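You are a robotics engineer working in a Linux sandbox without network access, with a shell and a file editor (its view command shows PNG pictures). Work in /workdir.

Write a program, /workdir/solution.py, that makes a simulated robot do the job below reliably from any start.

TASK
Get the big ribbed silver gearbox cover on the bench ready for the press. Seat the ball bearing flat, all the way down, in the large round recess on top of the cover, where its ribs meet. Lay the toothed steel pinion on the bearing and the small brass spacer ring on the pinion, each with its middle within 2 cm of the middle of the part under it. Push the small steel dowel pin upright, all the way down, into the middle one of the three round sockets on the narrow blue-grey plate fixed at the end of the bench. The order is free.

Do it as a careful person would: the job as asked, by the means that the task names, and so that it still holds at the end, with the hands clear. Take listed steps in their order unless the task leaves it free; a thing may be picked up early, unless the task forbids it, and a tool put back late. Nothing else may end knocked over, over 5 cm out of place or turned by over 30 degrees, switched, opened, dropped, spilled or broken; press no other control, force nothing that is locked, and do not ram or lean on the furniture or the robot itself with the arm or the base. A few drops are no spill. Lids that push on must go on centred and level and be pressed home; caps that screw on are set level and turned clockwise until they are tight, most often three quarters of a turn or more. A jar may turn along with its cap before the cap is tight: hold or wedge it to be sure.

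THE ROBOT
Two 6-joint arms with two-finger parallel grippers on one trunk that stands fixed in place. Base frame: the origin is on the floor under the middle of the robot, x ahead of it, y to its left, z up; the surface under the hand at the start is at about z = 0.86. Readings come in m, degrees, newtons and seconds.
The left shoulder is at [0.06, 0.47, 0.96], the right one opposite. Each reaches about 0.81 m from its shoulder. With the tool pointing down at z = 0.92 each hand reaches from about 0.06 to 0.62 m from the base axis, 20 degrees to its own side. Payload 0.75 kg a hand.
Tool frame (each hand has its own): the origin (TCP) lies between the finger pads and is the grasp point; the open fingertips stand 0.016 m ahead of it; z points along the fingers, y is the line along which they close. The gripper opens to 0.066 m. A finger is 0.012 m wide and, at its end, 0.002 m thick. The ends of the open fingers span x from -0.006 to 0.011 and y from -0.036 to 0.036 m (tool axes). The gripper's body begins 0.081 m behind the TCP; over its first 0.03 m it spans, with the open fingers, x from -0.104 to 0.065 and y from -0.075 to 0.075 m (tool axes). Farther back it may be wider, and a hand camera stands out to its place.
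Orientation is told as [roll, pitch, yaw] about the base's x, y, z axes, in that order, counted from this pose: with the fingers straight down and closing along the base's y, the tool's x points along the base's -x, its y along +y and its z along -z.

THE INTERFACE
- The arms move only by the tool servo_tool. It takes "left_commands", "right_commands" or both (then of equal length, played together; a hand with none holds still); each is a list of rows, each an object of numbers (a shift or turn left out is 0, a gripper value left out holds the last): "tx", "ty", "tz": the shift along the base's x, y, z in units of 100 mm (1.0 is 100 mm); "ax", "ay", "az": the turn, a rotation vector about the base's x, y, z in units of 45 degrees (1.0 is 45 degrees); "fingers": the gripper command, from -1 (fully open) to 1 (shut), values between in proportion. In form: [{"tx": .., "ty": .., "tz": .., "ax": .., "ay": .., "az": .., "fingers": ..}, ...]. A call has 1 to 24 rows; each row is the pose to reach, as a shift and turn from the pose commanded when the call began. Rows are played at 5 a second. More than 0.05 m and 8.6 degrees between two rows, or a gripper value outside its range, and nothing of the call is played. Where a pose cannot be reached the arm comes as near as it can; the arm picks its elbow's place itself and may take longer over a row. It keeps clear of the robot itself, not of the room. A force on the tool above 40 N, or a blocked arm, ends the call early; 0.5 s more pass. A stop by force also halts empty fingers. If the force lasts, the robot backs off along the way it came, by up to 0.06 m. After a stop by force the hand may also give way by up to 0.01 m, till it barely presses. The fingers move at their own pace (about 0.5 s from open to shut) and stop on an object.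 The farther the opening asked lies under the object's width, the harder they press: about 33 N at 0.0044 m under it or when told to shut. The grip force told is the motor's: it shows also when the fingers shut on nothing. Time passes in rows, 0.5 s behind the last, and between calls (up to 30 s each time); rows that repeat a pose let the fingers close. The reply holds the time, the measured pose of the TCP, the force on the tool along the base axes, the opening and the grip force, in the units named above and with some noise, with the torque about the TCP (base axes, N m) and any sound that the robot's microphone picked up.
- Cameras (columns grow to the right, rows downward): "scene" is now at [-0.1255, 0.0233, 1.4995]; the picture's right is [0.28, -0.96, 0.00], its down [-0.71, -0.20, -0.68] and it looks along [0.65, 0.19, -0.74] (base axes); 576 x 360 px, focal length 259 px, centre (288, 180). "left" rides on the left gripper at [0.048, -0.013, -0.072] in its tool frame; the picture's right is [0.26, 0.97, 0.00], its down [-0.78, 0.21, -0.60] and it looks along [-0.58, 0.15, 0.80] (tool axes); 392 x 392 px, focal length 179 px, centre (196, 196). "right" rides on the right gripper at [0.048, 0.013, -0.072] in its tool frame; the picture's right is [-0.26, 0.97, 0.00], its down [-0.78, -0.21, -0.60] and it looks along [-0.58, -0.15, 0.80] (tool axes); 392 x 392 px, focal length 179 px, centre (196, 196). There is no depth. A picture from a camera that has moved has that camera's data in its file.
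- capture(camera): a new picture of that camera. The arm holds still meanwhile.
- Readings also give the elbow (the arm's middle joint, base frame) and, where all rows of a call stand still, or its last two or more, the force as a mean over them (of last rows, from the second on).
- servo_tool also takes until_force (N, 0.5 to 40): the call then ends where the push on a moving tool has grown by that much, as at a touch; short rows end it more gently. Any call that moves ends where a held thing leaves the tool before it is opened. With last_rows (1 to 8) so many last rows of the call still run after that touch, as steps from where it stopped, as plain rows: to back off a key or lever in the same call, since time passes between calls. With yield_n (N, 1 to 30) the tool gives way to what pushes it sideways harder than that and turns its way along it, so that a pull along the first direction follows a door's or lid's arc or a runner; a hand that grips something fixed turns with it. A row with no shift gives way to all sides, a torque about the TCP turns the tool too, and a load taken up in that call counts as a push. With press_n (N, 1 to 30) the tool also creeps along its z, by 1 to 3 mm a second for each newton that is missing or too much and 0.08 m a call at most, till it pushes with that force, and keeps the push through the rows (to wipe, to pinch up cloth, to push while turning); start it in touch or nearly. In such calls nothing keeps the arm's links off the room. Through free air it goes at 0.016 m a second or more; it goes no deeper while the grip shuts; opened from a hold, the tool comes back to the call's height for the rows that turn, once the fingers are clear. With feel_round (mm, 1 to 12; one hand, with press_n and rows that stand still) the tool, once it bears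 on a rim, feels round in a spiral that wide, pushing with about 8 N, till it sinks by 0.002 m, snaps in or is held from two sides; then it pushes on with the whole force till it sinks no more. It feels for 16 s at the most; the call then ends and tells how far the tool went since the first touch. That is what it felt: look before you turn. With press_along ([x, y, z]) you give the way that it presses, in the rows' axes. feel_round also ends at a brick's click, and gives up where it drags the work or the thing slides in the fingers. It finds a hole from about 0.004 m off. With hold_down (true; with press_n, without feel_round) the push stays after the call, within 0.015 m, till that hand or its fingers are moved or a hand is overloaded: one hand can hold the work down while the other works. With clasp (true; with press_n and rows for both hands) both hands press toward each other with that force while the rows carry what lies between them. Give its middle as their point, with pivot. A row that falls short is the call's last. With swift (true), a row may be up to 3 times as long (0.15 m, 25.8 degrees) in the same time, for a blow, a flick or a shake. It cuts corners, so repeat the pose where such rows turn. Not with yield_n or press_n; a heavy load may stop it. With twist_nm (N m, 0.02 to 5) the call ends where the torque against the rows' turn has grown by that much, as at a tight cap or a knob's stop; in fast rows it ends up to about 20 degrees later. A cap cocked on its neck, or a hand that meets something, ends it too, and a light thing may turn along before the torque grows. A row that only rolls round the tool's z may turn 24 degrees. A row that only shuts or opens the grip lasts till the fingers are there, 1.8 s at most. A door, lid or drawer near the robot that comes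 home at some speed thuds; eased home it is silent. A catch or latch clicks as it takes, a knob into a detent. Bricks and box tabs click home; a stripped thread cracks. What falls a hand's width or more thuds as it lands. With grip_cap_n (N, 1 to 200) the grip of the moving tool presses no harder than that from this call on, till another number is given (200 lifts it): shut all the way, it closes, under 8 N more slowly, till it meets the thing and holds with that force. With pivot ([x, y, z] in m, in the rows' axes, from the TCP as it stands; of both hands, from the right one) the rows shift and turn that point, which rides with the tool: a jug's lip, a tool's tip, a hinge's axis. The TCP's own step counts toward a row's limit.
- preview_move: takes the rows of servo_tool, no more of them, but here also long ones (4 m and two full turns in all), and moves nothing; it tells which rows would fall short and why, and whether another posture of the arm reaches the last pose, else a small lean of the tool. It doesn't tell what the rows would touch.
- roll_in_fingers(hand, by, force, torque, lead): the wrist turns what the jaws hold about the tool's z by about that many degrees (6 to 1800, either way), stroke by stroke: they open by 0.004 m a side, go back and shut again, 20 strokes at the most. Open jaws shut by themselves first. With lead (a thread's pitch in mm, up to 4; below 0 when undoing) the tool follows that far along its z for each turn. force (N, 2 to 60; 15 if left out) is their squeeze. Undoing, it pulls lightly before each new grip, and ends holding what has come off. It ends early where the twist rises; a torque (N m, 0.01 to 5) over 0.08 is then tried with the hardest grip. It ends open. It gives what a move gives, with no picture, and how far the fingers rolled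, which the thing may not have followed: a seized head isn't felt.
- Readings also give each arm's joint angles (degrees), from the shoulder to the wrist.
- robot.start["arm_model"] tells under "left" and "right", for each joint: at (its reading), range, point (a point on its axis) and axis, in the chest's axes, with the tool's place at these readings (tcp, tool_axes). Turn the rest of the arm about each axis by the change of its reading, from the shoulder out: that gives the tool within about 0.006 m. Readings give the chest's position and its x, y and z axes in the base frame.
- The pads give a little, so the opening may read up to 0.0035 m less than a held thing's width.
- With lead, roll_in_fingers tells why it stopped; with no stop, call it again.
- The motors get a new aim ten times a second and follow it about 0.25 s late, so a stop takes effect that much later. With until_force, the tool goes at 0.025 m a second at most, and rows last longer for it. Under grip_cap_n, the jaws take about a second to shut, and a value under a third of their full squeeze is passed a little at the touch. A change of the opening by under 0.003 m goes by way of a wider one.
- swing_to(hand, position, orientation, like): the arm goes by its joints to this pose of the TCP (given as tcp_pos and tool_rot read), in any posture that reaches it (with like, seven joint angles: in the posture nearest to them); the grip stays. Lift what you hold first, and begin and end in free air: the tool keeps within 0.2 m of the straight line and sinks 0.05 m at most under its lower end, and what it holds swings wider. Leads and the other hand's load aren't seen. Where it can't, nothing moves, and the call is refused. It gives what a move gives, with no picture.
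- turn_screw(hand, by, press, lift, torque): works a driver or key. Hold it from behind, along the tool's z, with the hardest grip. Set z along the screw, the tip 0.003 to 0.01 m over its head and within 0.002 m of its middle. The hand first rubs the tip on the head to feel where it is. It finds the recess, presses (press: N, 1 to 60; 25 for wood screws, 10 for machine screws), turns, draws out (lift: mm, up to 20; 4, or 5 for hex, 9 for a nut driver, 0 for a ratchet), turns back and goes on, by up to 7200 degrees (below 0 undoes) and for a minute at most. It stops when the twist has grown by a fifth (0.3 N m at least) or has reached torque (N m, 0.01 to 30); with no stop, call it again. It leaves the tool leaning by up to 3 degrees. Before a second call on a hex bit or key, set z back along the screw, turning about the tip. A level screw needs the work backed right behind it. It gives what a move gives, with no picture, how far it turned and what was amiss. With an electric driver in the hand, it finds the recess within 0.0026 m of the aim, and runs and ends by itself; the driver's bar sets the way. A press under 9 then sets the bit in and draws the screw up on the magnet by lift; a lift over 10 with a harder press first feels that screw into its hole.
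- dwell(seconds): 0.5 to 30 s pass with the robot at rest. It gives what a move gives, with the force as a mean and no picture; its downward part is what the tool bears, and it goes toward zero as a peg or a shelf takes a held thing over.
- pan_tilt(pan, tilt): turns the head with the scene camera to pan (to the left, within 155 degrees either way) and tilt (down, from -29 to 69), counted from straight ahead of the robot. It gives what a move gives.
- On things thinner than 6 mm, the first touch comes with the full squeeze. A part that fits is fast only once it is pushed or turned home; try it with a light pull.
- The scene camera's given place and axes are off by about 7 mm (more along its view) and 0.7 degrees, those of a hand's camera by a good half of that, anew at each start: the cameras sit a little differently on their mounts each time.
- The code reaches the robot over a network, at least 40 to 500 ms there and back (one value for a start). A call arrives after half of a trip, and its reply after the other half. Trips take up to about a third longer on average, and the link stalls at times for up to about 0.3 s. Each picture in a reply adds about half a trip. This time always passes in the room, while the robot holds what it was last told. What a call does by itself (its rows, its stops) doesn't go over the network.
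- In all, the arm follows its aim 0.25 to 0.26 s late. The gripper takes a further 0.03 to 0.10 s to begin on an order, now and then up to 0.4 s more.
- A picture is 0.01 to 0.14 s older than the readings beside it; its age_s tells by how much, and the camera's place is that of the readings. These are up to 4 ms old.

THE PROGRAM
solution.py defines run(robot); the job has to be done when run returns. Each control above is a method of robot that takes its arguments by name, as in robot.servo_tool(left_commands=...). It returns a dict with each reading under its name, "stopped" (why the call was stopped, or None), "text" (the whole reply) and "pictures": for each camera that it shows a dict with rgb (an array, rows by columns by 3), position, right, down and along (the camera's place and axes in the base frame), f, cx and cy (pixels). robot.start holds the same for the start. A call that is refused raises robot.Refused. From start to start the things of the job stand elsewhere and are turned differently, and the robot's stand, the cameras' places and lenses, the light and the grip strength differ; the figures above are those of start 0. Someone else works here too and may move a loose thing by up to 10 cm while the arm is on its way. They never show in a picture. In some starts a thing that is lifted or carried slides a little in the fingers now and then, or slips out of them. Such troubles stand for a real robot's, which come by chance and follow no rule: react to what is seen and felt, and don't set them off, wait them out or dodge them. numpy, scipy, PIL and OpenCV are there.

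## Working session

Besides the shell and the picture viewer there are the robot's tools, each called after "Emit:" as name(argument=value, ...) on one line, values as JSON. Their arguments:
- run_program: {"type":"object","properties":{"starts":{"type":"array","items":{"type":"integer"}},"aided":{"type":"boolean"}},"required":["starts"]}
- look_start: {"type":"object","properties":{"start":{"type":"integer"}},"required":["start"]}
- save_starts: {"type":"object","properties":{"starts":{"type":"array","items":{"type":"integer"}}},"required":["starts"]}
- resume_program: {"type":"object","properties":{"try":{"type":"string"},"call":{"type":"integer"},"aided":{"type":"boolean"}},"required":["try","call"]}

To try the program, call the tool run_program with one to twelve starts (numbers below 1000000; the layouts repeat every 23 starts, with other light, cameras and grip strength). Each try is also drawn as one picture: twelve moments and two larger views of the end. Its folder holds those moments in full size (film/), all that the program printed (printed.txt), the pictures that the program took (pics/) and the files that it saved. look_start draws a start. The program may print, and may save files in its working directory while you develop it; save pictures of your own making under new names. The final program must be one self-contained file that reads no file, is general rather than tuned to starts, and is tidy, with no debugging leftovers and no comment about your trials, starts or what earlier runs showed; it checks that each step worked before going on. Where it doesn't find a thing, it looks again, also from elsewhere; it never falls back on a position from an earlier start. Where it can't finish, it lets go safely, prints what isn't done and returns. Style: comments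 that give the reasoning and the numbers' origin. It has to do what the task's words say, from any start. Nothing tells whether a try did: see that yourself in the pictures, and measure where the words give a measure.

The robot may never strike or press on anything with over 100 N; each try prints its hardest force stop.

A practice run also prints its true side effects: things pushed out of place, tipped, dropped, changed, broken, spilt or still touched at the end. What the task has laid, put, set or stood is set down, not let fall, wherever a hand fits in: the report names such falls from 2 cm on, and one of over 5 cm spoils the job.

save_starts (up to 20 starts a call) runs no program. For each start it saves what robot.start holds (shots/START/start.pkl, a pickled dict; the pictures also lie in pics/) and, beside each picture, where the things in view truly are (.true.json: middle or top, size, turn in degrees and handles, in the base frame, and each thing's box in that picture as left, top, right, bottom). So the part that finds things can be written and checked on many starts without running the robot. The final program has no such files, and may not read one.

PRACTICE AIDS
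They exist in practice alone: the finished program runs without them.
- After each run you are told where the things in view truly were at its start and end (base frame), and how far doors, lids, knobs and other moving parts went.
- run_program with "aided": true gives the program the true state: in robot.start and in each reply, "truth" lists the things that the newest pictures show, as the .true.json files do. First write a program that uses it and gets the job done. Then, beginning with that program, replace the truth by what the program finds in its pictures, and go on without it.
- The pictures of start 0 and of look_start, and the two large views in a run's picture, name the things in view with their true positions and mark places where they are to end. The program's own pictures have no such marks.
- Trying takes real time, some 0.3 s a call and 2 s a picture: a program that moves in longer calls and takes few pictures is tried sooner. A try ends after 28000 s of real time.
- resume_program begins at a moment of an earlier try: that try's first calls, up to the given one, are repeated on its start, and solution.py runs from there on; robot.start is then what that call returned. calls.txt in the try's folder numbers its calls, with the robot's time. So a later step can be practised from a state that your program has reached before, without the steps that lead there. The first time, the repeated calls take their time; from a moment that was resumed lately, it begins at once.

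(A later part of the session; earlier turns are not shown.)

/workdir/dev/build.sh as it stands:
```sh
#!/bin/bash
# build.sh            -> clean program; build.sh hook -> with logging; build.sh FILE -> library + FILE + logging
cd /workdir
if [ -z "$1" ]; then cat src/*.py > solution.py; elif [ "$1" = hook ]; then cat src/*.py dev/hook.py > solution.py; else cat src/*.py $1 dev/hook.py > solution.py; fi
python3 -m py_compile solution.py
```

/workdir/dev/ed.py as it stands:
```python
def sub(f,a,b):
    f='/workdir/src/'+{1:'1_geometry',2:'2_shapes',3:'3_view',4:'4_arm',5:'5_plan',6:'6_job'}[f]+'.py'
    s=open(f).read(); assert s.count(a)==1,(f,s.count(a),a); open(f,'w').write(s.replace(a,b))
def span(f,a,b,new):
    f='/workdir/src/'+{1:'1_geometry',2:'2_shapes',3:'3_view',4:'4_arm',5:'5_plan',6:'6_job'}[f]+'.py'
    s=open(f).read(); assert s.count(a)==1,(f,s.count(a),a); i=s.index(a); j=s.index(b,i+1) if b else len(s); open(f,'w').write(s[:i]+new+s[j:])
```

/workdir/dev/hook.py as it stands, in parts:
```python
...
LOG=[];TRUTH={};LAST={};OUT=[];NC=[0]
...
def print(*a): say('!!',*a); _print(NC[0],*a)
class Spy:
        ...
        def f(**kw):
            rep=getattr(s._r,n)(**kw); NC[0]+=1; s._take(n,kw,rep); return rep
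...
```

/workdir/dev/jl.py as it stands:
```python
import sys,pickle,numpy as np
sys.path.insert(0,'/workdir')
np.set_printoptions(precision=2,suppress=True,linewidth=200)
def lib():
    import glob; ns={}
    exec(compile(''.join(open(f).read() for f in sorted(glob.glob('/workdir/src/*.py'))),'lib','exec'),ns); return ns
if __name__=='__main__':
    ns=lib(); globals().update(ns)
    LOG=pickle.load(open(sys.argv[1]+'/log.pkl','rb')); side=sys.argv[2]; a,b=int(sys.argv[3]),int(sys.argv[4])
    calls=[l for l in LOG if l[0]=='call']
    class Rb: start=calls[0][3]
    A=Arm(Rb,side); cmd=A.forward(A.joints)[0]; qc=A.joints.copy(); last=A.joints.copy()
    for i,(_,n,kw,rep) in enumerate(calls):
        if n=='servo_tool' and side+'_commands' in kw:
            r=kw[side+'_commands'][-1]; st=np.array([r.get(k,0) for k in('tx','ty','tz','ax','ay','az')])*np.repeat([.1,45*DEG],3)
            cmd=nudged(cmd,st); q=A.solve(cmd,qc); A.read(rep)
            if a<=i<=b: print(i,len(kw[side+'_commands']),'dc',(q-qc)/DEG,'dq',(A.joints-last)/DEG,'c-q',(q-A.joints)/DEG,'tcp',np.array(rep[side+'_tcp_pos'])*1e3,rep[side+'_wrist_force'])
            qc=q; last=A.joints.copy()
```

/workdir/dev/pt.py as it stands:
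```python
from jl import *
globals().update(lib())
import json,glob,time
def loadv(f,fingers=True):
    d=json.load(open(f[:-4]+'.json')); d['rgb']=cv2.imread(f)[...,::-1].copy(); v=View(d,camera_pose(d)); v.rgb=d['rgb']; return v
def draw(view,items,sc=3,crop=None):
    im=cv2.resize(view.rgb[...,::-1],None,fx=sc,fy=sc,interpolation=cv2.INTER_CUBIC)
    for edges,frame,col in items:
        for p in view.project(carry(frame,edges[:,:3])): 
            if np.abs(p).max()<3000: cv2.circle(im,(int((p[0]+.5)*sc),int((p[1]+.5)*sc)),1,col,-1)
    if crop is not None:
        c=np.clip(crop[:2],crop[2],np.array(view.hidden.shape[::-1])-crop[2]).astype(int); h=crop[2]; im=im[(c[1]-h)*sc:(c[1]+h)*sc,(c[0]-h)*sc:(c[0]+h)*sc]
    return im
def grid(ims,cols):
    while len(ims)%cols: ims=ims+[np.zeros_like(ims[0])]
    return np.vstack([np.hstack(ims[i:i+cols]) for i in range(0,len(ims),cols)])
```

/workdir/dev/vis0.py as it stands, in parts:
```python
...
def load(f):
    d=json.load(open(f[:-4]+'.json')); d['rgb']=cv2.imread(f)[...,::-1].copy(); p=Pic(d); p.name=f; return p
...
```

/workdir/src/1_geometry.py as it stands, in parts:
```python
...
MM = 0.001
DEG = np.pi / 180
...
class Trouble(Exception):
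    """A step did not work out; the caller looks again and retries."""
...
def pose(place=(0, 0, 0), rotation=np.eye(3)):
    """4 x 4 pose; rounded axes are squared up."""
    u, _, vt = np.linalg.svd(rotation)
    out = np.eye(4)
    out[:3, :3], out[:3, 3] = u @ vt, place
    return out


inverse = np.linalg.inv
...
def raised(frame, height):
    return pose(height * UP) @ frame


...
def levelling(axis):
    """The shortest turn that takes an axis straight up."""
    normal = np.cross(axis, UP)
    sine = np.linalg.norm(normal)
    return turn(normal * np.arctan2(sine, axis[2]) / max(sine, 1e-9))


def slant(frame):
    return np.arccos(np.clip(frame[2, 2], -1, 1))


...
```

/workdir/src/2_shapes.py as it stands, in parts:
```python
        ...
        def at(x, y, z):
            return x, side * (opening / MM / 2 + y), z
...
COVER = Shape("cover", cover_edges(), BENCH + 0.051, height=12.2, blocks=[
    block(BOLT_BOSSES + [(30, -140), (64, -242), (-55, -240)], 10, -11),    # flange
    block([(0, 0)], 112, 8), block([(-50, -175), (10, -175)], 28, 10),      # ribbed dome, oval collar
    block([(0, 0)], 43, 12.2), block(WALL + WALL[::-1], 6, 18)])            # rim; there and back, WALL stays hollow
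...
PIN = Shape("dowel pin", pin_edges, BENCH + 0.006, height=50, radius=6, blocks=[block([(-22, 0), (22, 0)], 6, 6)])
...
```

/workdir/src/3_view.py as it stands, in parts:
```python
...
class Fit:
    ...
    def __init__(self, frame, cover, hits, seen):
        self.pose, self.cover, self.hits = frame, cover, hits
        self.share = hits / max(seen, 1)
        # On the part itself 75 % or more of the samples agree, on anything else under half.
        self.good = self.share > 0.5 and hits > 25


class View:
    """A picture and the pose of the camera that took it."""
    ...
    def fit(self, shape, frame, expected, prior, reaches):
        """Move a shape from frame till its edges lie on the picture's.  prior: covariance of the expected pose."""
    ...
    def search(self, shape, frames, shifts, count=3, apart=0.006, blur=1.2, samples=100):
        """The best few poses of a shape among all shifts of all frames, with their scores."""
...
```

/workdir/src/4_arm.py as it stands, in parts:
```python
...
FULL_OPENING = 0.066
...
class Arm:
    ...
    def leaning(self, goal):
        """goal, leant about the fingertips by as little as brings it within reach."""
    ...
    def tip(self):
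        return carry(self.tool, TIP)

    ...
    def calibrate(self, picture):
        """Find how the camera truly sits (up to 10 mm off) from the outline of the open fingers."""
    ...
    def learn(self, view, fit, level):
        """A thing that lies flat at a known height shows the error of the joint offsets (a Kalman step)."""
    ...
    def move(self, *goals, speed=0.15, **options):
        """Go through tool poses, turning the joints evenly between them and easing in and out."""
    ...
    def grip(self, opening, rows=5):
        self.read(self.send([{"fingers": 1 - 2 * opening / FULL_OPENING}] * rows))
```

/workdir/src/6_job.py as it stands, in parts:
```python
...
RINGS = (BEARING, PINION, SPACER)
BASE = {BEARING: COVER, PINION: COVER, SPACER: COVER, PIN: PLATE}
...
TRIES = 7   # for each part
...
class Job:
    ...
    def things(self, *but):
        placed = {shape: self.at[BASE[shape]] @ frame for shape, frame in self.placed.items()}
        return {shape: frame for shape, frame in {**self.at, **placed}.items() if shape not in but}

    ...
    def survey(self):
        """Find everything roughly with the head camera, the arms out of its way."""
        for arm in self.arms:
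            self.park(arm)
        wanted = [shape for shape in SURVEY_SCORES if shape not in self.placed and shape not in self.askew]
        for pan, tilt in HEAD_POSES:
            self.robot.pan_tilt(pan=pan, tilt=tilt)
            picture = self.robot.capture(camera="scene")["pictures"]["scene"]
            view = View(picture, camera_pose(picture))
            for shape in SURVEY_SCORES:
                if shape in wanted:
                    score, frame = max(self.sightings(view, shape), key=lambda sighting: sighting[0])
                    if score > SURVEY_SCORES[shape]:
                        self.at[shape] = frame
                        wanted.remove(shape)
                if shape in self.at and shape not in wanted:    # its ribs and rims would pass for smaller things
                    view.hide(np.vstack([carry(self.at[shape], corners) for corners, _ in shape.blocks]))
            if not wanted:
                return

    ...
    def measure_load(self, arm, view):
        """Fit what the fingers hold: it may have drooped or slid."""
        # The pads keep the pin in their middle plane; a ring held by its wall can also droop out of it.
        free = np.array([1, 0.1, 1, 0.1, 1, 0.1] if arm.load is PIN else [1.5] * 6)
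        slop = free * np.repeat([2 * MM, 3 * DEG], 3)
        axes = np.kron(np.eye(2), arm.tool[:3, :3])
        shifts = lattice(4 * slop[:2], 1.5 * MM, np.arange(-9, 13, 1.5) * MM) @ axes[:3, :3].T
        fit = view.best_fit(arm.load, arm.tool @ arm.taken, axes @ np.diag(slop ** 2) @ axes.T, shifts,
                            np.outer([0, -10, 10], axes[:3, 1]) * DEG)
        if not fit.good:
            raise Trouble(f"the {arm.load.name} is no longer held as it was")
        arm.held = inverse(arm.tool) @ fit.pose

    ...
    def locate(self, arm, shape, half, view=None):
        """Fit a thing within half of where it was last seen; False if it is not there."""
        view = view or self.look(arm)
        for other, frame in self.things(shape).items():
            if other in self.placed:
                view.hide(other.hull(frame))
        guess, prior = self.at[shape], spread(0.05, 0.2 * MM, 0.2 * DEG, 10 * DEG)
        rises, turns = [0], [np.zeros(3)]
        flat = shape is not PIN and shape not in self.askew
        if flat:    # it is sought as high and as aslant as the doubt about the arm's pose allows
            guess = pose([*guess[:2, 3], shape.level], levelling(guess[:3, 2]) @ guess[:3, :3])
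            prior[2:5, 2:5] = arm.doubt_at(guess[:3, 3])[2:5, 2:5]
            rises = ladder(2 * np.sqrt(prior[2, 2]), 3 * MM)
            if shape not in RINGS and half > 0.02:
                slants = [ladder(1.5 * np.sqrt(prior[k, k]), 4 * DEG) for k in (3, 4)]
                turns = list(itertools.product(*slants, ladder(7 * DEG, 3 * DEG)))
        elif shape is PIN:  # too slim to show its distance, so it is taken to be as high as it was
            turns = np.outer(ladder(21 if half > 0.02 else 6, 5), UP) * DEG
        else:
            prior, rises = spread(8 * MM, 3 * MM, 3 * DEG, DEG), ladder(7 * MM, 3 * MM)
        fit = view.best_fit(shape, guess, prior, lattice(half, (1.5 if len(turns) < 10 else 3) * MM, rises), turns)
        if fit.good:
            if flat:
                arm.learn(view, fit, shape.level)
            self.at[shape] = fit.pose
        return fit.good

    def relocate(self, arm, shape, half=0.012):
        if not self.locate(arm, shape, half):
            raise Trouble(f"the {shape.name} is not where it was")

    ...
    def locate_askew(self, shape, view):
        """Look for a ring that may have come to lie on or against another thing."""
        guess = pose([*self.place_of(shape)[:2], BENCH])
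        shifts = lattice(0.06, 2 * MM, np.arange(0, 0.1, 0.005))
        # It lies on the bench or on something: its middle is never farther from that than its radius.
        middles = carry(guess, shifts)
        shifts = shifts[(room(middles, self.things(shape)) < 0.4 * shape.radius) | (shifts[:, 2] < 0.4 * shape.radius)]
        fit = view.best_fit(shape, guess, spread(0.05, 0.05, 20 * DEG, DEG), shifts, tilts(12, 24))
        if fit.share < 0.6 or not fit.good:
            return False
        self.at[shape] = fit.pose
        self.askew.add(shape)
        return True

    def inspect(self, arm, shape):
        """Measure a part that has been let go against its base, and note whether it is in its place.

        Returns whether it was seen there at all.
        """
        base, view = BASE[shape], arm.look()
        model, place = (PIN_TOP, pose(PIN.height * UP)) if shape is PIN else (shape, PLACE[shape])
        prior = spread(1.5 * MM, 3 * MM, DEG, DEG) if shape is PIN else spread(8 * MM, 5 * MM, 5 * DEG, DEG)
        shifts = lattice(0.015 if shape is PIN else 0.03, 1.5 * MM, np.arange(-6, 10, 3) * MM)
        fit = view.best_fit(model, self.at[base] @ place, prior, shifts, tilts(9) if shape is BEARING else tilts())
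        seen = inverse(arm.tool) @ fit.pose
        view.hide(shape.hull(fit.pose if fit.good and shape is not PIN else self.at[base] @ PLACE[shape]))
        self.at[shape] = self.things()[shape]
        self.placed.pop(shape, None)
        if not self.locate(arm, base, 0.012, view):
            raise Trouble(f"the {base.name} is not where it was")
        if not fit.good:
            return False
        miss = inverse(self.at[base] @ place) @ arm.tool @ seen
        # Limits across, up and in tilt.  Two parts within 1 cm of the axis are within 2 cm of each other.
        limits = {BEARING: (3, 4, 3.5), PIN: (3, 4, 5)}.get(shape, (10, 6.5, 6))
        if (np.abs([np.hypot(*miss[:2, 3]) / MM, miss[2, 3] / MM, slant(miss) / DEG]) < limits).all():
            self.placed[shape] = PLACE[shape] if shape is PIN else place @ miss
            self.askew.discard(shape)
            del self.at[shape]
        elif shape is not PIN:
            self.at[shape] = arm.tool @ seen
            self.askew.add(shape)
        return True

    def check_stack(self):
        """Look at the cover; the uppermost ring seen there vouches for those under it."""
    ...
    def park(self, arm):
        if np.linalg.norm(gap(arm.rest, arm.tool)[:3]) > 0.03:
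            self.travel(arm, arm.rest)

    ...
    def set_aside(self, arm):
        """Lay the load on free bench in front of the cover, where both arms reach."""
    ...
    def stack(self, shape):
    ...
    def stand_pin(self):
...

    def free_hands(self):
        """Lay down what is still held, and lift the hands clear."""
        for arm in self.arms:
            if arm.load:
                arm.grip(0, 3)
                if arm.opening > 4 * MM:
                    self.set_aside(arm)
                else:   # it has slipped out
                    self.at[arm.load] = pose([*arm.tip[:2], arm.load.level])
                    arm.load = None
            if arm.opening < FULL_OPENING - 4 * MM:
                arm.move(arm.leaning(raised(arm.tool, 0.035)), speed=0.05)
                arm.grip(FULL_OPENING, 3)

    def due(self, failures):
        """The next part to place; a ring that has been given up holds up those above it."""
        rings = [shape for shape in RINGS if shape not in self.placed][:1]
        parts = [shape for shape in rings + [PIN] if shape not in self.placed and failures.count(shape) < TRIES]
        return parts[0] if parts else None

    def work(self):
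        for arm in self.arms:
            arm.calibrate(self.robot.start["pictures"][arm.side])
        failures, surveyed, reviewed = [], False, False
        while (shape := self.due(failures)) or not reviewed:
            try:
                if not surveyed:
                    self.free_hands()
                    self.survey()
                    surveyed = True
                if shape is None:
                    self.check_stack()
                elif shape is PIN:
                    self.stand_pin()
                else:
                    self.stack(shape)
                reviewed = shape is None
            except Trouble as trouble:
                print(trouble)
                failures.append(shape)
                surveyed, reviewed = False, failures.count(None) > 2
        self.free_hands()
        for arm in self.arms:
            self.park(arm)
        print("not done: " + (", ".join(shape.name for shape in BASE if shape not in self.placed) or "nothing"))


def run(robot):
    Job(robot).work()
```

```bash
cd /workdir/dev; python3 - <<'E'
from ed import *
sub(6,"""        self.at[shape] = self.things()[shape]
        self.placed.pop(shape, None)
        if not self.locate(arm, base, 0.012, view):
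            raise Trouble(f"the {base.name} is not where it was")
""","""        self.relocate(arm, base, view=view)
        self.at[shape] = self.things()[shape]
        self.placed.pop(shape, None)
""")
sub(6,"""    def relocate(self, arm, shape, half=0.012):
        if not self.locate(arm, shape, half):""","""    def relocate(self, arm, shape, half=0.012, view=None):
        if not self.locate(arm, shape, half, view):""")
sub(6,"        # It lies on the bench or on something: its middle is never farther from that than its radius.\n","        # Tilted by 24 degrees at most, it has the middle of its underside within 0.4 radii of what it lies on.\n")
span(6,"    def work(self):","def run(",'''    def work(self):
        for arm in self.arms:
            arm.calibrate(self.robot.start["pictures"][arm.side])
        failures, surveyed = [], False
        for _ in range(5 * TRIES):
            shape = self.due(failures)
            try:
                if not surveyed:
                    self.free_hands()
                    self.survey()
                    surveyed = True
                if shape is PIN:
                    self.stand_pin()
                elif shape:
                    self.stack(shape)
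                else:   # a last look: all must still be in place
                    self.check_stack()
                    if self.due(failures) is None:
                        break
            except Trouble as trouble:
                print(trouble)
                failures.append(shape)
                surveyed = False
                if failures.count(None) > 2:
                    break
        self.finish()

    def finish(self):
        for arm in self.arms:
            try:
                self.free_hand(arm)
                self.park(arm)
            except Trouble as trouble:
                print(trouble)
        print("not done: " + (", ".join(shape.name for shape in BASE if shape not in self.placed) or "nothing"))


''')
span(6,"    def free_hands(self):","    def due(",'''    def free_hand(self, arm):
        """Lay down what is still held, and lift the hand clear."""
        if arm.load:
            arm.grip(0, 3)
            if arm.opening > 4 * MM:
                self.set_aside(arm)
            else:   # it has slipped out
                self.at[arm.load] = pose([*arm.tip[:2], arm.load.level])
                arm.load = None
        if arm.opening < FULL_OPENING - 4 * MM:
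            arm.move(arm.leaning(raised(arm.tool, 0.035)), speed=0.05)
            arm.grip(FULL_OPENING, 3)

''')
sub(6,"                    self.free_hands()\n                    self.survey()","                    for arm in self.arms:\n                        self.free_hand(arm)\n                    self.survey()")
E
cat > ask.py <<'E'
# loose search on logged pictures: ask.py run call,call,..
from pt import *
run=sys.argv[1]; LOG=pickle.load(open('../runs/'+run+'/log.pkl','rb')); sel=[int(x) for x in sys.argv[2].split(',')]
class Rb: start=LOG[0][3]
job=Job(Rb); done=set()
for l in LOG:
    if l[0]=='call' and l[1]=='capture': pic=list(l[3]['pictures'].values())[0]
    if l[0]=='fit' and l[1]=='cover' and l[9] in sel and l[9] not in done:
        done.add(l[9]); cov=l[7]@l[3]; fix=pose([*cov[:2,3],COVER.level],levelling(cov[:3,2])@cov[:3,:3]); cam=fix@inverse(l[3])
        for shape in RINGS:
            v=View(pic,cam); v.hidden|=cv2.erode((v.grey<45).astype(np.uint8),np.ones((9,9)))>0
            job.at={COVER:fix,shape:fix}; job.askew=set(); t=time.time(); keep=[]
            old=View.best_fit
            View.best_fit=lambda s,*a,**k:(keep.append(old(s,*a,**k)),keep[-1])[1]
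            ok=job.locate_askew(shape,v); View.best_fit=old; f=keep[-1]
            print(run,l[9],shape.name[:6],ok,'%.2f/%d'%(f.share,f.hits),(f.pose[:3,3]-fix[:3,3])/MM,'%.1f'%(slant(f.pose)/DEG),'%.1fs'%(time.time()-t),flush=True)
E
python3 ask.py 024_start0 20,97,99; python3 ask.py 024_start7 38,69,99
```

```text
024_start0 20 ball b False 0.47/158 [-14.18   5.44  25.19] 0.4 4.6s
024_start0 20 pinion False 0.43/76 [  8.89  -3.46 -42.  ] 0.5 4.7s
024_start0 20 spacer False 0.00/0 [  0.   0. -51.] 0.0 3.8s
024_start0 97 ball b True 0.75/251 [-0.06  0.61  4.62] 9.7 4.7s
024_start0 97 pinion False 0.55/98 [-20.97  10.23  35.81] 16.2 4.8s
024_start0 97 spacer False 0.09/8 [ 53.24 -29.09 -38.42] 3.8 4.1s
024_start0 99 ball b True 0.70/234 [-0.57  0.63  5.6 ] 9.8 4.6s
024_start0 99 pinion False 0.51/87 [-5.62  3.72 15.44] 6.3 5.0s
024_start0 99 spacer False 0.03/3 [ 50.18   0.52 -15.48] 2.7 4.1s
024_start7 38 ball b False 0.51/171 [-15.62   6.81  24.82] 0.2 4.9s
024_start7 38 pinion False 0.42/76 [  9.78  -4.12 -41.46] 0.2 4.8s
024_start7 38 spacer False 0.00/0 [  0.   0. -51.] 0.0 4.1s
024_start7 69 ball b True 0.88/294 [ 0.32  0.32 -1.17] 0.5 4.7s
024_start7 69 pinion False 0.54/96 [-18.3    9.68  32.11] 6.4 4.6s
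024_start7 69 spacer False 0.15/14 [ -7.96 -40.16 -29.13] 3.9 4.0s
024_start7 99 ball b False 0.44/148 [12.03 -4.83  0.87] 0.2 4.6s
024_start7 99 pinion True 0.98/175 [-0.17  1.1  16.42] 0.4 4.6s
024_start7 99 spacer False 0.00/0 [  0.   0. -51.] 0.0 4.0s
```

```bash
cd /workdir; cat runs/02[1-4]*/trace.txt | grep '   fit' | sed -E 's/^ *[0-9]+ +fit (.*) ([01]\.[0-9]+)\/([0-9]+) .*/\1|\2|\3/' | python3 -c "
import sys,collections,numpy as np
d=collections.defaultdict(list)
for l in sys.stdin:
    n,s,h=l.strip().split('|'); d[n].append(float(s))
for n,v in d.items(): print(n,len(v),np.histogram(v,[0,.3,.4,.5,.55,.6,.65,.7,.75,.8,.9,1.01])[0])
"
```

```text
cover 364 [  1   0   0   2   0   0   1  10  47 162 141]
ball bearing 292 [48  8  0  0  1  1 17 25 74 91 27]
socket plate 415 [  0   0   0   0   0   0   0   0   9 181 225]
dowel pin 225 [ 0  1  2  3  2  5 17 31 35 74 55]
pin's top 49 [ 0  0  0  0  0  0  0  0  0  0 49]
spacer ring 53 [ 6  0  0  0  0  0  0  1  2 24 20]
pinion 52 [ 6  1  6  0  0  0  0  0  0  3 36]
```

```bash
cd /workdir/dev; python3 - <<'E'
from ed import *
sub(3,"""        # On the part itself 75 % or more of the samples agree, on anything else under half.
        self.good = self.share > 0.5 and hits > 25
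""","""        # On a thing in full view 70 % or more of the samples agree, between the fingers 60 %.  On anything
        # else it is under half, but up to 55 % on other rings when a ring may take any height and tilt.
        self.good = self.share > 0.5 and hits > 25
        self.sure = self.good and self.share > 0.62
""")
sub(6,"        if fit.share < 0.6 or not fit.good:","        if not fit.sure:")
sub(6,"""        if fit.good:
            if flat:
                arm.learn(view, fit, shape.level)
            self.at[shape] = fit.pose
        return fit.good
""","""        if not (fit.good if shape in BASE else fit.sure):
            return False
        if flat:
            arm.learn(view, fit, shape.level)
        self.at[shape] = fit.pose
        return True
""")
sub(6,"fit.pose if fit.good and shape is not PIN","fit.pose if fit.sure and shape is not PIN")
sub(6,"""        if not fit.good:
            return False
        miss""","""        if not fit.sure:
            return False
        miss""")
E
cd ..; dev/build.sh hook
```

```text
(no output)
```

Emit:
run_program(starts=[0,1,2,4,5,6], aided=true)

```text
start 0: the program ran to its end; ended at 372 s after 180 calls; force stops 0; side effects: none; picture: runs/025_start0/film.png
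truly, at the start (base frame, m): ball bearing middle [0.365, 0.076, 0.868], turned -93.0 degrees; cover bearing seat top [0.57, 0.22, 0.911], turned -44.0 degrees; steel pinion middle [0.34, 0.35, 0.871], turned 103.0 degrees; twelve millimetre brass spacer middle [0.277, -0.049, 0.866], turned 42.0 degrees; dowel pin middle [0.445, -0.06, 0.866], turned -90.0 degrees; middle dowel socket top [0.63, -0.15, 0.868], turned -90.0 degrees; gearbox cover middle [0.575, 0.171, 0.895], turned -90.0 degrees; upper bench drawer middle [0.439, 0.147, 0.713], slid to 0.0 (shut 0.0, open 0.38); sponge middle [0.45, 0.55, 0.876]
truly, at the end (base frame, m): ball bearing middle [0.57, 0.22, 0.92], turned -67.0 degrees; cover bearing seat top [0.57, 0.22, 0.911], turned -44.0 degrees; steel pinion middle [0.571, 0.218, 0.94], turned 102.0 degrees; twelve millimetre brass spacer middle [0.57, 0.22, 0.957], turned 76.0 degrees; dowel pin middle [0.629, -0.151, 0.893], turned 109.0 degrees; middle dowel socket top [0.63, -0.15, 0.868], turned -90.0 degrees; sponge middle [0.45, 0.55, 0.876]
truly, parts that move: upper bench drawer slides from 0 (shut) to 380 (open) mm: 0 at the start, 0 to 0 on the way, 0 at the end; gauge plunger slides from 0 (shut) to 35 (open) mm: -0 at the start, -0 to -0 on the way, -0 at the end; lower bench drawer slides from 0 (shut) to 380 (open) mm: 0 at the start, 0 to 0 on the way, 0 at the end
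42 the ball bearing is not seen in its place
180 not done: nothing
calls 180 t 372 cpu 58

start 1: the program ran to its end; ended at 898 s after 441 calls; force stops 0; side effects: none; picture: runs/025_start1/film.png
truly, at the start (base frame, m): ball bearing middle [0.322, 0.22, 0.868], turned 26.0 degrees; cover bearing seat top [0.57, 0.22, 0.911], turned -44.0 degrees; steel pinion middle [0.338, 0.368, 0.871], turned 29.0 degrees; twelve millimetre brass spacer middle [0.299, 0.039, 0.866], turned -108.0 degrees; dowel pin middle [0.445, -0.06, 0.866], turned -90.0 degrees; middle dowel socket top [0.63, -0.15, 0.868], turned -90.0 degrees; gearbox cover middle [0.575, 0.171, 0.895], turned -90.0 degrees; upper bench drawer middle [0.439, 0.147, 0.713], slid to 0.0 (shut 0.0, open 0.38); sponge middle [0.45, 0.55, 0.876]
truly, at the end (base frame, m): ball bearing middle [0.568, 0.217, 0.92], turned 97.0 degrees; cover bearing seat top [0.568, 0.217, 0.911], turned -44.0 degrees; steel pinion middle [0.566, 0.215, 0.94], turned 20.0 degrees; twelve millimetre brass spacer middle [0.568, 0.216, 0.957], turned -69.0 degrees; dowel pin middle [0.63, -0.151, 0.893], turned -177.0 degrees; middle dowel socket top [0.63, -0.15, 0.868], turned -90.0 degrees; sponge middle [0.45, 0.55, 0.876]
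truly, parts that move: upper bench drawer slides from 0 (shut) to 380 (open) mm: 0 at the start, 0 to 0 on the way, 0 at the end; gauge plunger slides from 0 (shut) to 35 (open) mm: -0 at the start, -0 to -0 on the way, -0 at the end; lower bench drawer slides from 0 (shut) to 380 (open) mm: 0 at the start, 0 to 0 on the way, 0 at the end
20 the left arm was stopped: stopped in row 13 (left hand): the held thing left the tool; the commanded pose is now the measured one
41 the left arm was stopped: stopped in row 10 (left hand): the held thing left the tool; the commanded pose is now the measured one
242 the ball bearing does not go down into its place
441 not done: nothing
calls 441 t 898 cpu 92

start 2: the program ran to its end; ended at 656 s after 262 calls; force stops 0; side effects: none; picture: runs/025_start2/film.png
truly, at the start (base frame, m): ball bearing middle [0.353, 0.206, 0.868], turned -180.0 degrees; cover bearing seat top [0.57, 0.22, 0.911], turned -44.0 degrees; steel pinion middle [0.327, 0.375, 0.871], turned -58.0 degrees; twelve millimetre brass spacer middle [0.362, 0.034, 0.866], turned 144.0 degrees; dowel pin middle [0.445, -0.06, 0.866], turned -90.0 degrees; middle dowel socket top [0.63, -0.15, 0.868], turned -90.0 degrees; gearbox cover middle [0.575, 0.171, 0.895], turned -90.0 degrees; upper bench drawer middle [0.439, 0.147, 0.713], slid to 0.0 (shut 0.0, open 0.38)
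truly, at the end (base frame, m): ball bearing middle [0.57, 0.22, 0.92], turned -166.0 degrees; cover bearing seat top [0.57, 0.22, 0.911], turned -44.0 degrees; steel pinion middle [0.57, 0.221, 0.94], turned -67.0 degrees; twelve millimetre brass spacer middle [0.568, 0.22, 0.957], turned 173.0 degrees; dowel pin middle [0.389, -0.146, 0.866], turned 60.0 degrees; middle dowel socket top [0.63, -0.15, 0.868], turned -90.0 degrees; sponge middle [0.45, 0.55, 0.876]
truly, parts that move: upper bench drawer slides from 0 (shut) to 380 (open) mm: 0 at the start, 0 to 0 on the way, 0 at the end; gauge plunger slides from 0 (shut) to 35 (open) mm: -0 at the start, -0 to -0 on the way, -0 at the end; lower bench drawer slides from 0 (shut) to 380 (open) mm: 0 at the start, 0 to 0 on the way, 0 at the end
12 the ball bearing is not where it was
37 the left arm was stopped: stopped in row 8 (left hand): the held thing left the tool; the commanded pose is now the measured one
63 the left arm was stopped: stopped in row 10 (left hand): the held thing left the tool; the commanded pose is now the measured one
186 the right arm was stopped: stopped in row 10 (right hand): the held thing left the tool; the commanded pose is now the measured one
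200 the dowel pin is not where it was last seen
211 the dowel pin is not where it was last seen
222 the dowel pin is not where it was last seen
233 the dowel pin is not where it was last seen
244 the dowel pin is not where it was last seen
255 the dowel pin is not where it was last seen
262 not done: dowel pin
calls 262 t 656 cpu 161

start 4: the program ran to its end; ended at 1162 s after 707 calls; force stops 4, the hardest at 40 N; side effects: gear cover was pushed out of place; picture: runs/025_start4/film.png
truly, at the start (base frame, m): ball bearing middle [0.338, 0.128, 0.868], turned -37.0 degrees; cover bearing seat top [0.57, 0.22, 0.911], turned -44.0 degrees; steel pinion middle [0.328, 0.323, 0.871], turned 11.0 degrees; twelve millimetre brass spacer middle [0.368, 0.006, 0.866], turned -16.0 degrees; dowel pin middle [0.445, -0.06, 0.866], turned -90.0 degrees; middle dowel socket top [0.63, -0.15, 0.868], turned -90.0 degrees; gearbox cover middle [0.575, 0.171, 0.895], turned -90.0 degrees; sponge middle [0.45, 0.55, 0.876]; upper bench drawer middle [0.439, 0.147, 0.713], slid to 0.0 (shut 0.0, open 0.38)
truly, at the end (base frame, m): ball bearing middle [0.583, 0.164, 0.92], turned -1.0 degrees; cover bearing seat top [0.583, 0.164, 0.911], turned -50.0 degrees; steel pinion middle [0.58, 0.165, 0.94], turned 11.0 degrees; twelve millimetre brass spacer middle [0.581, 0.165, 0.957], turned 5.0 degrees; dowel pin middle [0.63, -0.15, 0.893], turned 118.0 degrees; middle dowel socket top [0.63, -0.15, 0.868], turned -90.0 degrees; sponge middle [0.45, 0.55, 0.876]
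truly, parts that move: upper bench drawer slides from 0 (shut) to 380 (open) mm: 0 at the start, 0 to 0 on the way, 0 at the end; gauge plunger slides from 0 (shut) to 35 (open) mm: -0 at the start, -0 to -0 on the way, -0 at the end; lower bench drawer slides from 0 (shut) to 380 (open) mm: 0 at the start, 0 to 0 on the way, 0 at the end
183 the ball bearing does not go down into its place
476 the ball bearing is no longer held as it was
478 the left arm was stopped: stopped in row 13 (left hand): the force on the tool passed its limit at 40 N (the readings are from after the stop); the commanded pose is now the measured one
498 the ball bearing is not where it was
707 not done: nothing
calls 707 t 1162 cpu 96

start 5: the program ran to its end; ended at 1326 s after 789 calls; force stops 0; side effects: none; picture: runs/025_start5/film.png
truly, at the start (base frame, m): ball bearing middle [0.28, 0.171, 0.868], turned 82.0 degrees; cover bearing seat top [0.57, 0.22, 0.911], turned -44.0 degrees; steel pinion middle [0.322, 0.277, 0.871], turned -49.0 degrees; twelve millimetre brass spacer middle [0.318, -0.048, 0.866], turned 48.0 degrees; dowel pin middle [0.445, -0.06, 0.866], turned -90.0 degrees; middle dowel socket top [0.63, -0.15, 0.868], turned -90.0 degrees; gearbox cover middle [0.575, 0.171, 0.895], turned -90.0 degrees; upper bench drawer middle [0.439, 0.147, 0.713], slid to 0.0 (shut 0.0, open 0.38)
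truly, at the end (base frame, m): ball bearing middle [0.598, 0.235, 0.92], turned 117.0 degrees; cover bearing seat top [0.598, 0.235, 0.911], turned -50.0 degrees; steel pinion middle [0.6, 0.233, 0.94], turned -34.0 degrees; twelve millimetre brass spacer middle [0.596, 0.236, 0.957], turned 86.0 degrees; middle dowel socket top [0.63, -0.15, 0.868], turned -90.0 degrees; sponge middle [0.45, 0.55, 0.876]
truly, parts that move: upper bench drawer slides from 0 (shut) to 380 (open) mm: 0 at the start, 0 to 0 on the way, 0 at the end; gauge plunger slides from 0 (shut) to 35 (open) mm: -0 at the start, -0 to -0 on the way, -0 at the end; lower bench drawer slides from 0 (shut) to 380 (open) mm: 0 at the start, 0 to 0 on the way, 0 at the end
199 the ball bearing is no longer held as it was
410 the ball bearing does not go down into its place
638 the ball bearing is no longer held as it was
789 not done: nothing
calls 789 t 1326 cpu 104

start 6: the program ran to its end; ended at 448 s after 209 calls; force stops 0; side effects: none; picture: runs/025_start6/film.png
truly, at the start (base frame, m): ball bearing middle [0.316, 0.148, 0.868], turned 57.0 degrees; cover bearing seat top [0.57, 0.22, 0.911], turned -44.0 degrees; steel pinion middle [0.356, 0.362, 0.871], turned -79.0 degrees; twelve millimetre brass spacer middle [0.273, 0.02, 0.866], turned -17.0 degrees; dowel pin middle [0.445, -0.06, 0.866], turned -90.0 degrees; middle dowel socket top [0.63, -0.15, 0.868], turned -90.0 degrees; gearbox cover middle [0.575, 0.171, 0.895], turned -90.0 degrees; sponge middle [0.45, 0.55, 0.876]; upper bench drawer middle [0.439, 0.147, 0.713], slid to 0.0 (shut 0.0, open 0.38)
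truly, at the end (base frame, m): ball bearing middle [0.57, 0.22, 0.92], turned 79.0 degrees; cover bearing seat top [0.57, 0.22, 0.911], turned -44.0 degrees; steel pinion middle [0.572, 0.22, 0.94], turned -73.0 degrees; twelve millimetre brass spacer middle [0.571, 0.218, 0.957], turned 15.0 degrees; middle dowel socket top [0.63, -0.15, 0.868], turned -90.0 degrees; sponge middle [0.45, 0.55, 0.876]
truly, parts that move: upper bench drawer slides from 0 (shut) to 380 (open) mm: 0 at the start, 0 to 0 on the way, 0 at the end; gauge plunger slides from 0 (shut) to 35 (open) mm: -0 at the start, -0 to -0 on the way, -0 at the end; lower bench drawer slides from 0 (shut) to 380 (open) mm: 0 at the start, 0 to 0 on the way, 0 at the end
53 the pinion is not where it was
76 the left arm was stopped: stopped in row 8 (left hand): the held thing left the tool; the commanded pose is now the measured one
125 the left arm was stopped: stopped in row 8 (left hand): the held thing left the tool; the commanded pose is now the measured one
209 not done: nothing
calls 209 t 448 cpu 81
```

```bash
cd /workdir; cat > dev/pk.py <<'E'
# compact view of pecks: pk.py run first last
import sys,re
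a,b=int(sys.argv[2]),int(sys.argv[3]); d=''
for l in open('/workdir/runs/'+sys.argv[1]+'/trace.txt'):
    try: n=int(l[:4])
    except: continue
    if not a<=n<=b: continue
    l=re.sub(r' +',' ',l.rstrip()).replace('[ ','[')
    if 'fit ball' in l: d=re.search(r' d (\[.*?\])',l).group(1)+' '+l.split()[4]+' '+l[l.rfind('T'):]
    elif 'fit cover' in l: c=l[l.rfind('T'):-5]
    elif ' rel ' in l: print(l,'| d',d,c)
    elif 'trim' in l: pass
    elif 'fit' not in l: print(l[:150])
E
python3 dev/pk.py 025_start0 0 75;  python3 dev/pk.py 025_start1 42 130
```

```text
 0 mount True [-1.4 4.9 2.4 0.1 -0.1 -0.4]
 0 mount True [3.6 -1.7 0.5 -0.2 -0. 0.2]
 4 survey cover [560. 208.] socket [612. -160.] ball b [354. 68.] pinion [334. 342.] spacer [262. -54.] dowel [432. -68.]
 6 anchor left [0. -0.6 1. 1.6 3.4 0.2] sd [1.5 1.2 2. 0.4 0.9 2. ]
 8 grasp ball bearing 0 room 47
 17 grip w 20.9 tip [329.1 58.3 869.7]
 22 rel [0.5 -0.2 23.9] [0.3 -0.3] w 20.9 F [5.5, -3.0, -4.2] | d [-0.4 -0.4 0.1 -0. -0.2 0. ] 0.79/178 T[0.57, 0.22, 0.944]/0 T[0.57, 0.22, 0.911]
 30 rel [-0.7 -0.6 16.6] [1.2 -0.4] w 20.9 F [3.2, -2.0, -1.2] | d [-0.5 -0.4 0.2 -0.1 -0.2 0. ] 0.78/176 T[0.569, 0.219, 0.937]/1 T[0.57, 0.22, 0.911]
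 35 rel [0.5 -0.3 16.5] [0.9 -0.8] w 20.9 F [5.9, -2.7, 0.0] | d [-0.5 -0.4 0.2 -0.1 -0.2 -0. ] 0.79/177 T[0.57, 0.22, 0.937]/1 T[0.57, 0.22, 0.911]
 36 sink 13.3 -> 12.2 [-0.9, -0.6, 6.3]
 37 rel [-0.3 0.2 4.8] [1.7 -1.4] w 20.9 F [-0.9, -0.6, 6.3] | d [-0.4 -0.4 0.2 -0.1 -0.2 -0. ] 0.80/179 T[0.57, 0.22, 0.925]/2 T[0.57, 0.22, 0.911]
 42 PLACED ball bearing no T[0.57, 0.22, 0.92]/0
 42 !! the ball bearing is not seen in its place
 52 survey cover [560. 209.] socket [611. -158.] ball b [555. 215.] pinion [334. 342.] spacer [262. -54.] dowel [432. -68.]
 54 anchor left [0. -0.2 0.4 1.6 3.6 1.1] sd [1.6 1.1 1.8 0.4 0.8 1.3]
 55 PLACED ball bearing [0.9 -0.6 -1.5] 0.9 T[0.57, 0.22, 0.92]/0
 57 anchor left [0. -0.2 0.4 1.6 3.6 1.1] sd [1.6 1.1 1.8 0.3 0.8 1.2]
 58 PLACED ball bearing [0.6 -0.5 -1.4] 0.6 T[0.57, 0.22, 0.92]/0
 60 grasp pinion 0 room 66
 70 grip w 25.9 tip [318.2 324.2 872.9]
 74 rel [-3.2 1.3 20.4] [1.1 -1.2] w 25.9 F [-16.3, 10.6, -11.5] | d [0.7 -0.6 -1.4 -0.5 0.4 -0. ] 0.87/291 T[0.57, 0.22, 0.92]/0 T[0.57, 0.22, 0.911]
 42 grip w 0.0 tip [445.9 122.7 956. ]
 48 survey cover [559. 219.] socket [620. -144.] ball b [382. -34.] pinion [328. 364.] spacer [294. 38.] dowel [462. -58.]
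 50 anchor left [0. 0.5 -1. 0.3 3. -0.1] sd [1.6 0.7 1. 0.3 0.4 1. ]
 52 grasp ball bearing 0 room 41
 62 grip w 20.6 tip [358.8 -53.2 868.6]
 67 rel [-4.2 -0.3 27.5] [0.5 -0. ] w 20.5 F [-6.1, 3.1, -9.8] | d [-2.1 0.2 0.5 0. -0.4 0. ] 0.79/174 T[0.565, 0.22, 0.948]/1 T[0.57, 0.22, 0.911]
 71 rel [-0.7 -0.2 15.8] [0.3 0.1] w 20.5 F [10.8, -5.5, 1.5] | d [-2.2 0.1 0.5 0. -0.3 0. ] 0.76/168 T[0.569, 0.22, 0.936]/1 T[0.57, 0.22, 0.911]
 74 rel [0.3 -0.5 16.3] [0.1 -0.5] w 20.5 F [-2.8, 2.4, -5.4] | d [-2.3 0.2 0.5 -0. -0.2 0. ] 0.80/176 T[0.57, 0.219, 0.937]/0 T[0.57, 0.22, 0.911]
 75 sink 13.1 -> 4.4 [-16.8, 10.1, 2.8]
 76 rel [-0.2 -0.4 12.5] [0.4 -0.9] w 20.5 F [-16.8, 10.1, 2.8] | d [-2.3 0.1 0.5 -0.1 -0.2 -0. ] 0.80/176 T[0.57, 0.219, 0.933]/1 T[0.57, 0.22, 0.911]
 78 rel [-0.3 -0.1 13.7] [0.4 -0.9] w 20.5 F [13.6, -6.2, -0.2] | d [-2.2 0.1 0.5 -0.3 -0.3 -0.2] 0.79/176 T[0.57, 0.22, 0.934]/1 T[0.57, 0.22, 0.911]
 83 rel [0.4 -0.7 16.7] [0.4 -0.1] w 20.5 F [-4.0, 2.5, -7.0] | d [-2.2 0. 0.5 -0.2 -0.3 0. ] 0.78/172 T[0.57, 0.219, 0.937]/0 T[0.57, 0.22, 0.911]
 84 sink 13.5 -> 5.0 [-15.4, 8.3, 0.2]
 85 rel [-0.6 -0.4 12.2] [0.7 -0.2] w 20.5 F [-15.4, 8.3, 0.2] | d [-2.3 -0. 0.5 -0.4 -0.4 0. ] 0.75/166 T[0.57, 0.219, 0.932]/1 T[0.57, 0.22, 0.911]
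 87 rel [1.5 -2.4 19. ] [0.4 0. ] w 20.5 F [11.4, -8.3, 0.1] | d [-2.2 0. 0.5 -0.3 -0.4 -0. ] 0.77/171 T[0.572, 0.218, 0.939]/0 T[0.57, 0.22, 0.911]
 95 rel [0.3 -0.4 17.6] [0.4 -0.3] w 20.5 F [5.0, -2.8, -1.6] | d [-2.3 -0. 0.5 -0.4 -0.4 0. ] 0.77/170 T[0.57, 0.219, 0.938]/0 T[0.57, 0.22, 0.911]
 96 sink 14.4 -> 6.0 [-11.1, 6.0, 2.9]
 97 rel [0. -1.2 11.9] [0. 0.1] w 20.5 F [-11.1, 6.0, 2.9] | d [-2. -0.2 0.6 -0.7 -1.3 0. ] 0.77/172 T[0.57, 0.219, 0.932]/0 T[0.57, 0.22, 0.911]
 99 rel [0.9 -1.6 14.7] [-0. 0.2] w 20.4 F [13.8, -9.5, 0.1] | d [-2. -0.1 0.5 -0.7 -1.4 0. ] 0.77/170 T[0.571, 0.218, 0.935]/1 T[0.57, 0.22, 0.911]
102 rel [-0.5 -0.6 15.3] [0.2 -0.6] w 20.4 F [-1.5, 1.6, -7.5] | d [-1.9 -0. 0.5 -0.8 -1.4 -0. ] 0.80/176 T[0.569, 0.219, 0.936]/1 T[0.57, 0.22, 0.911]
103 sink 12.1 -> 3.3 [-11.8, 7.1, 0.2]
104 rel [-1.1 -0.5 12.2] [0.4 -0.6] w 20.4 F [-11.8, 7.1, 0.2] | d [-2. -0.1 0.5 -0.9 -1.4 -0. ] 0.78/172 T[0.569, 0.219, 0.933]/1 T[0.57, 0.22, 0.911]
106 rel [-0.5 -1.8 16.8] [0.3 -0.5] w 20.4 F [16.7, -9.7, -0.2] | d [-2. -0. 0.6 -0.9 -1.4 -0. ] 0.81/178 T[0.569, 0.218, 0.937]/0 T[0.57, 0.22, 0.911]
115 rel [-1.9 -0.3 17.9] [0.5 -0.3] w 20.4 F [-4.7, 3.1, -5.9] | d [-2. -0.1 0.5 -0.9 -1.5 0. ] 0.76/166 T[0.568, 0.22, 0.938]/1 T[0.57, 0.22, 0.911]
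119 rel [-0.6 -0.5 16.8] [0.3 -0.8] w 20.4 F [0.1, -0.2, -4.6] | d [-1.9 -0. 0.5 -0.9 -1.5 -0. ] 0.80/176 T[0.569, 0.219, 0.937]/1 T[0.57, 0.22, 0.911]
120 sink 13.6 -> 5.6 [-5.0, 2.4, 5.8]
121 rel [-0.6 0.3 11.8] [0.5 -1.2] w 20.4 F [-5.0, 2.4, 5.8] | d [-2. -0.1 0.6 -1. -1.4 -0. ] 0.80/175 T[0.569, 0.22, 0.932]/1 T[0.57, 0.22, 0.911]
123 rel [1.3 0.5 17.2] [0.2 -1.4] w 20.4 F [7.7, -3.3, -2.0] | d [-2. -0. 0.5 -0.9 -1.4 -0. ] 0.78/170 T[0.571, 0.22, 0.938]/1 T[0.57, 0.22, 0.911]
127 rel [-1.2 -1.5 16.3] [0.8 -0.9] w 20.4 F [6.8, -4.3, -2.3] | d [-2. -0. 0.6 -0.9 -1.4 -0. ] 0.80/176 T[0.569, 0.218, 0.937]/1 T[0.57, 0.22, 0.911]
128 sink 13.1 -> 4.2 [0.7, -0.4, 9.4]
129 rel [-1.1 -1.5 12.2] [0. -0.5] w 20.4 F [0.7, -0.4, 9.4] | d [-1.8 -0.2 0.7 -1.5 -2.3 -0. ] 0.78/173 T[0.569, 0.218, 0.933]/0 T[0.57, 0.22, 0.911]
```

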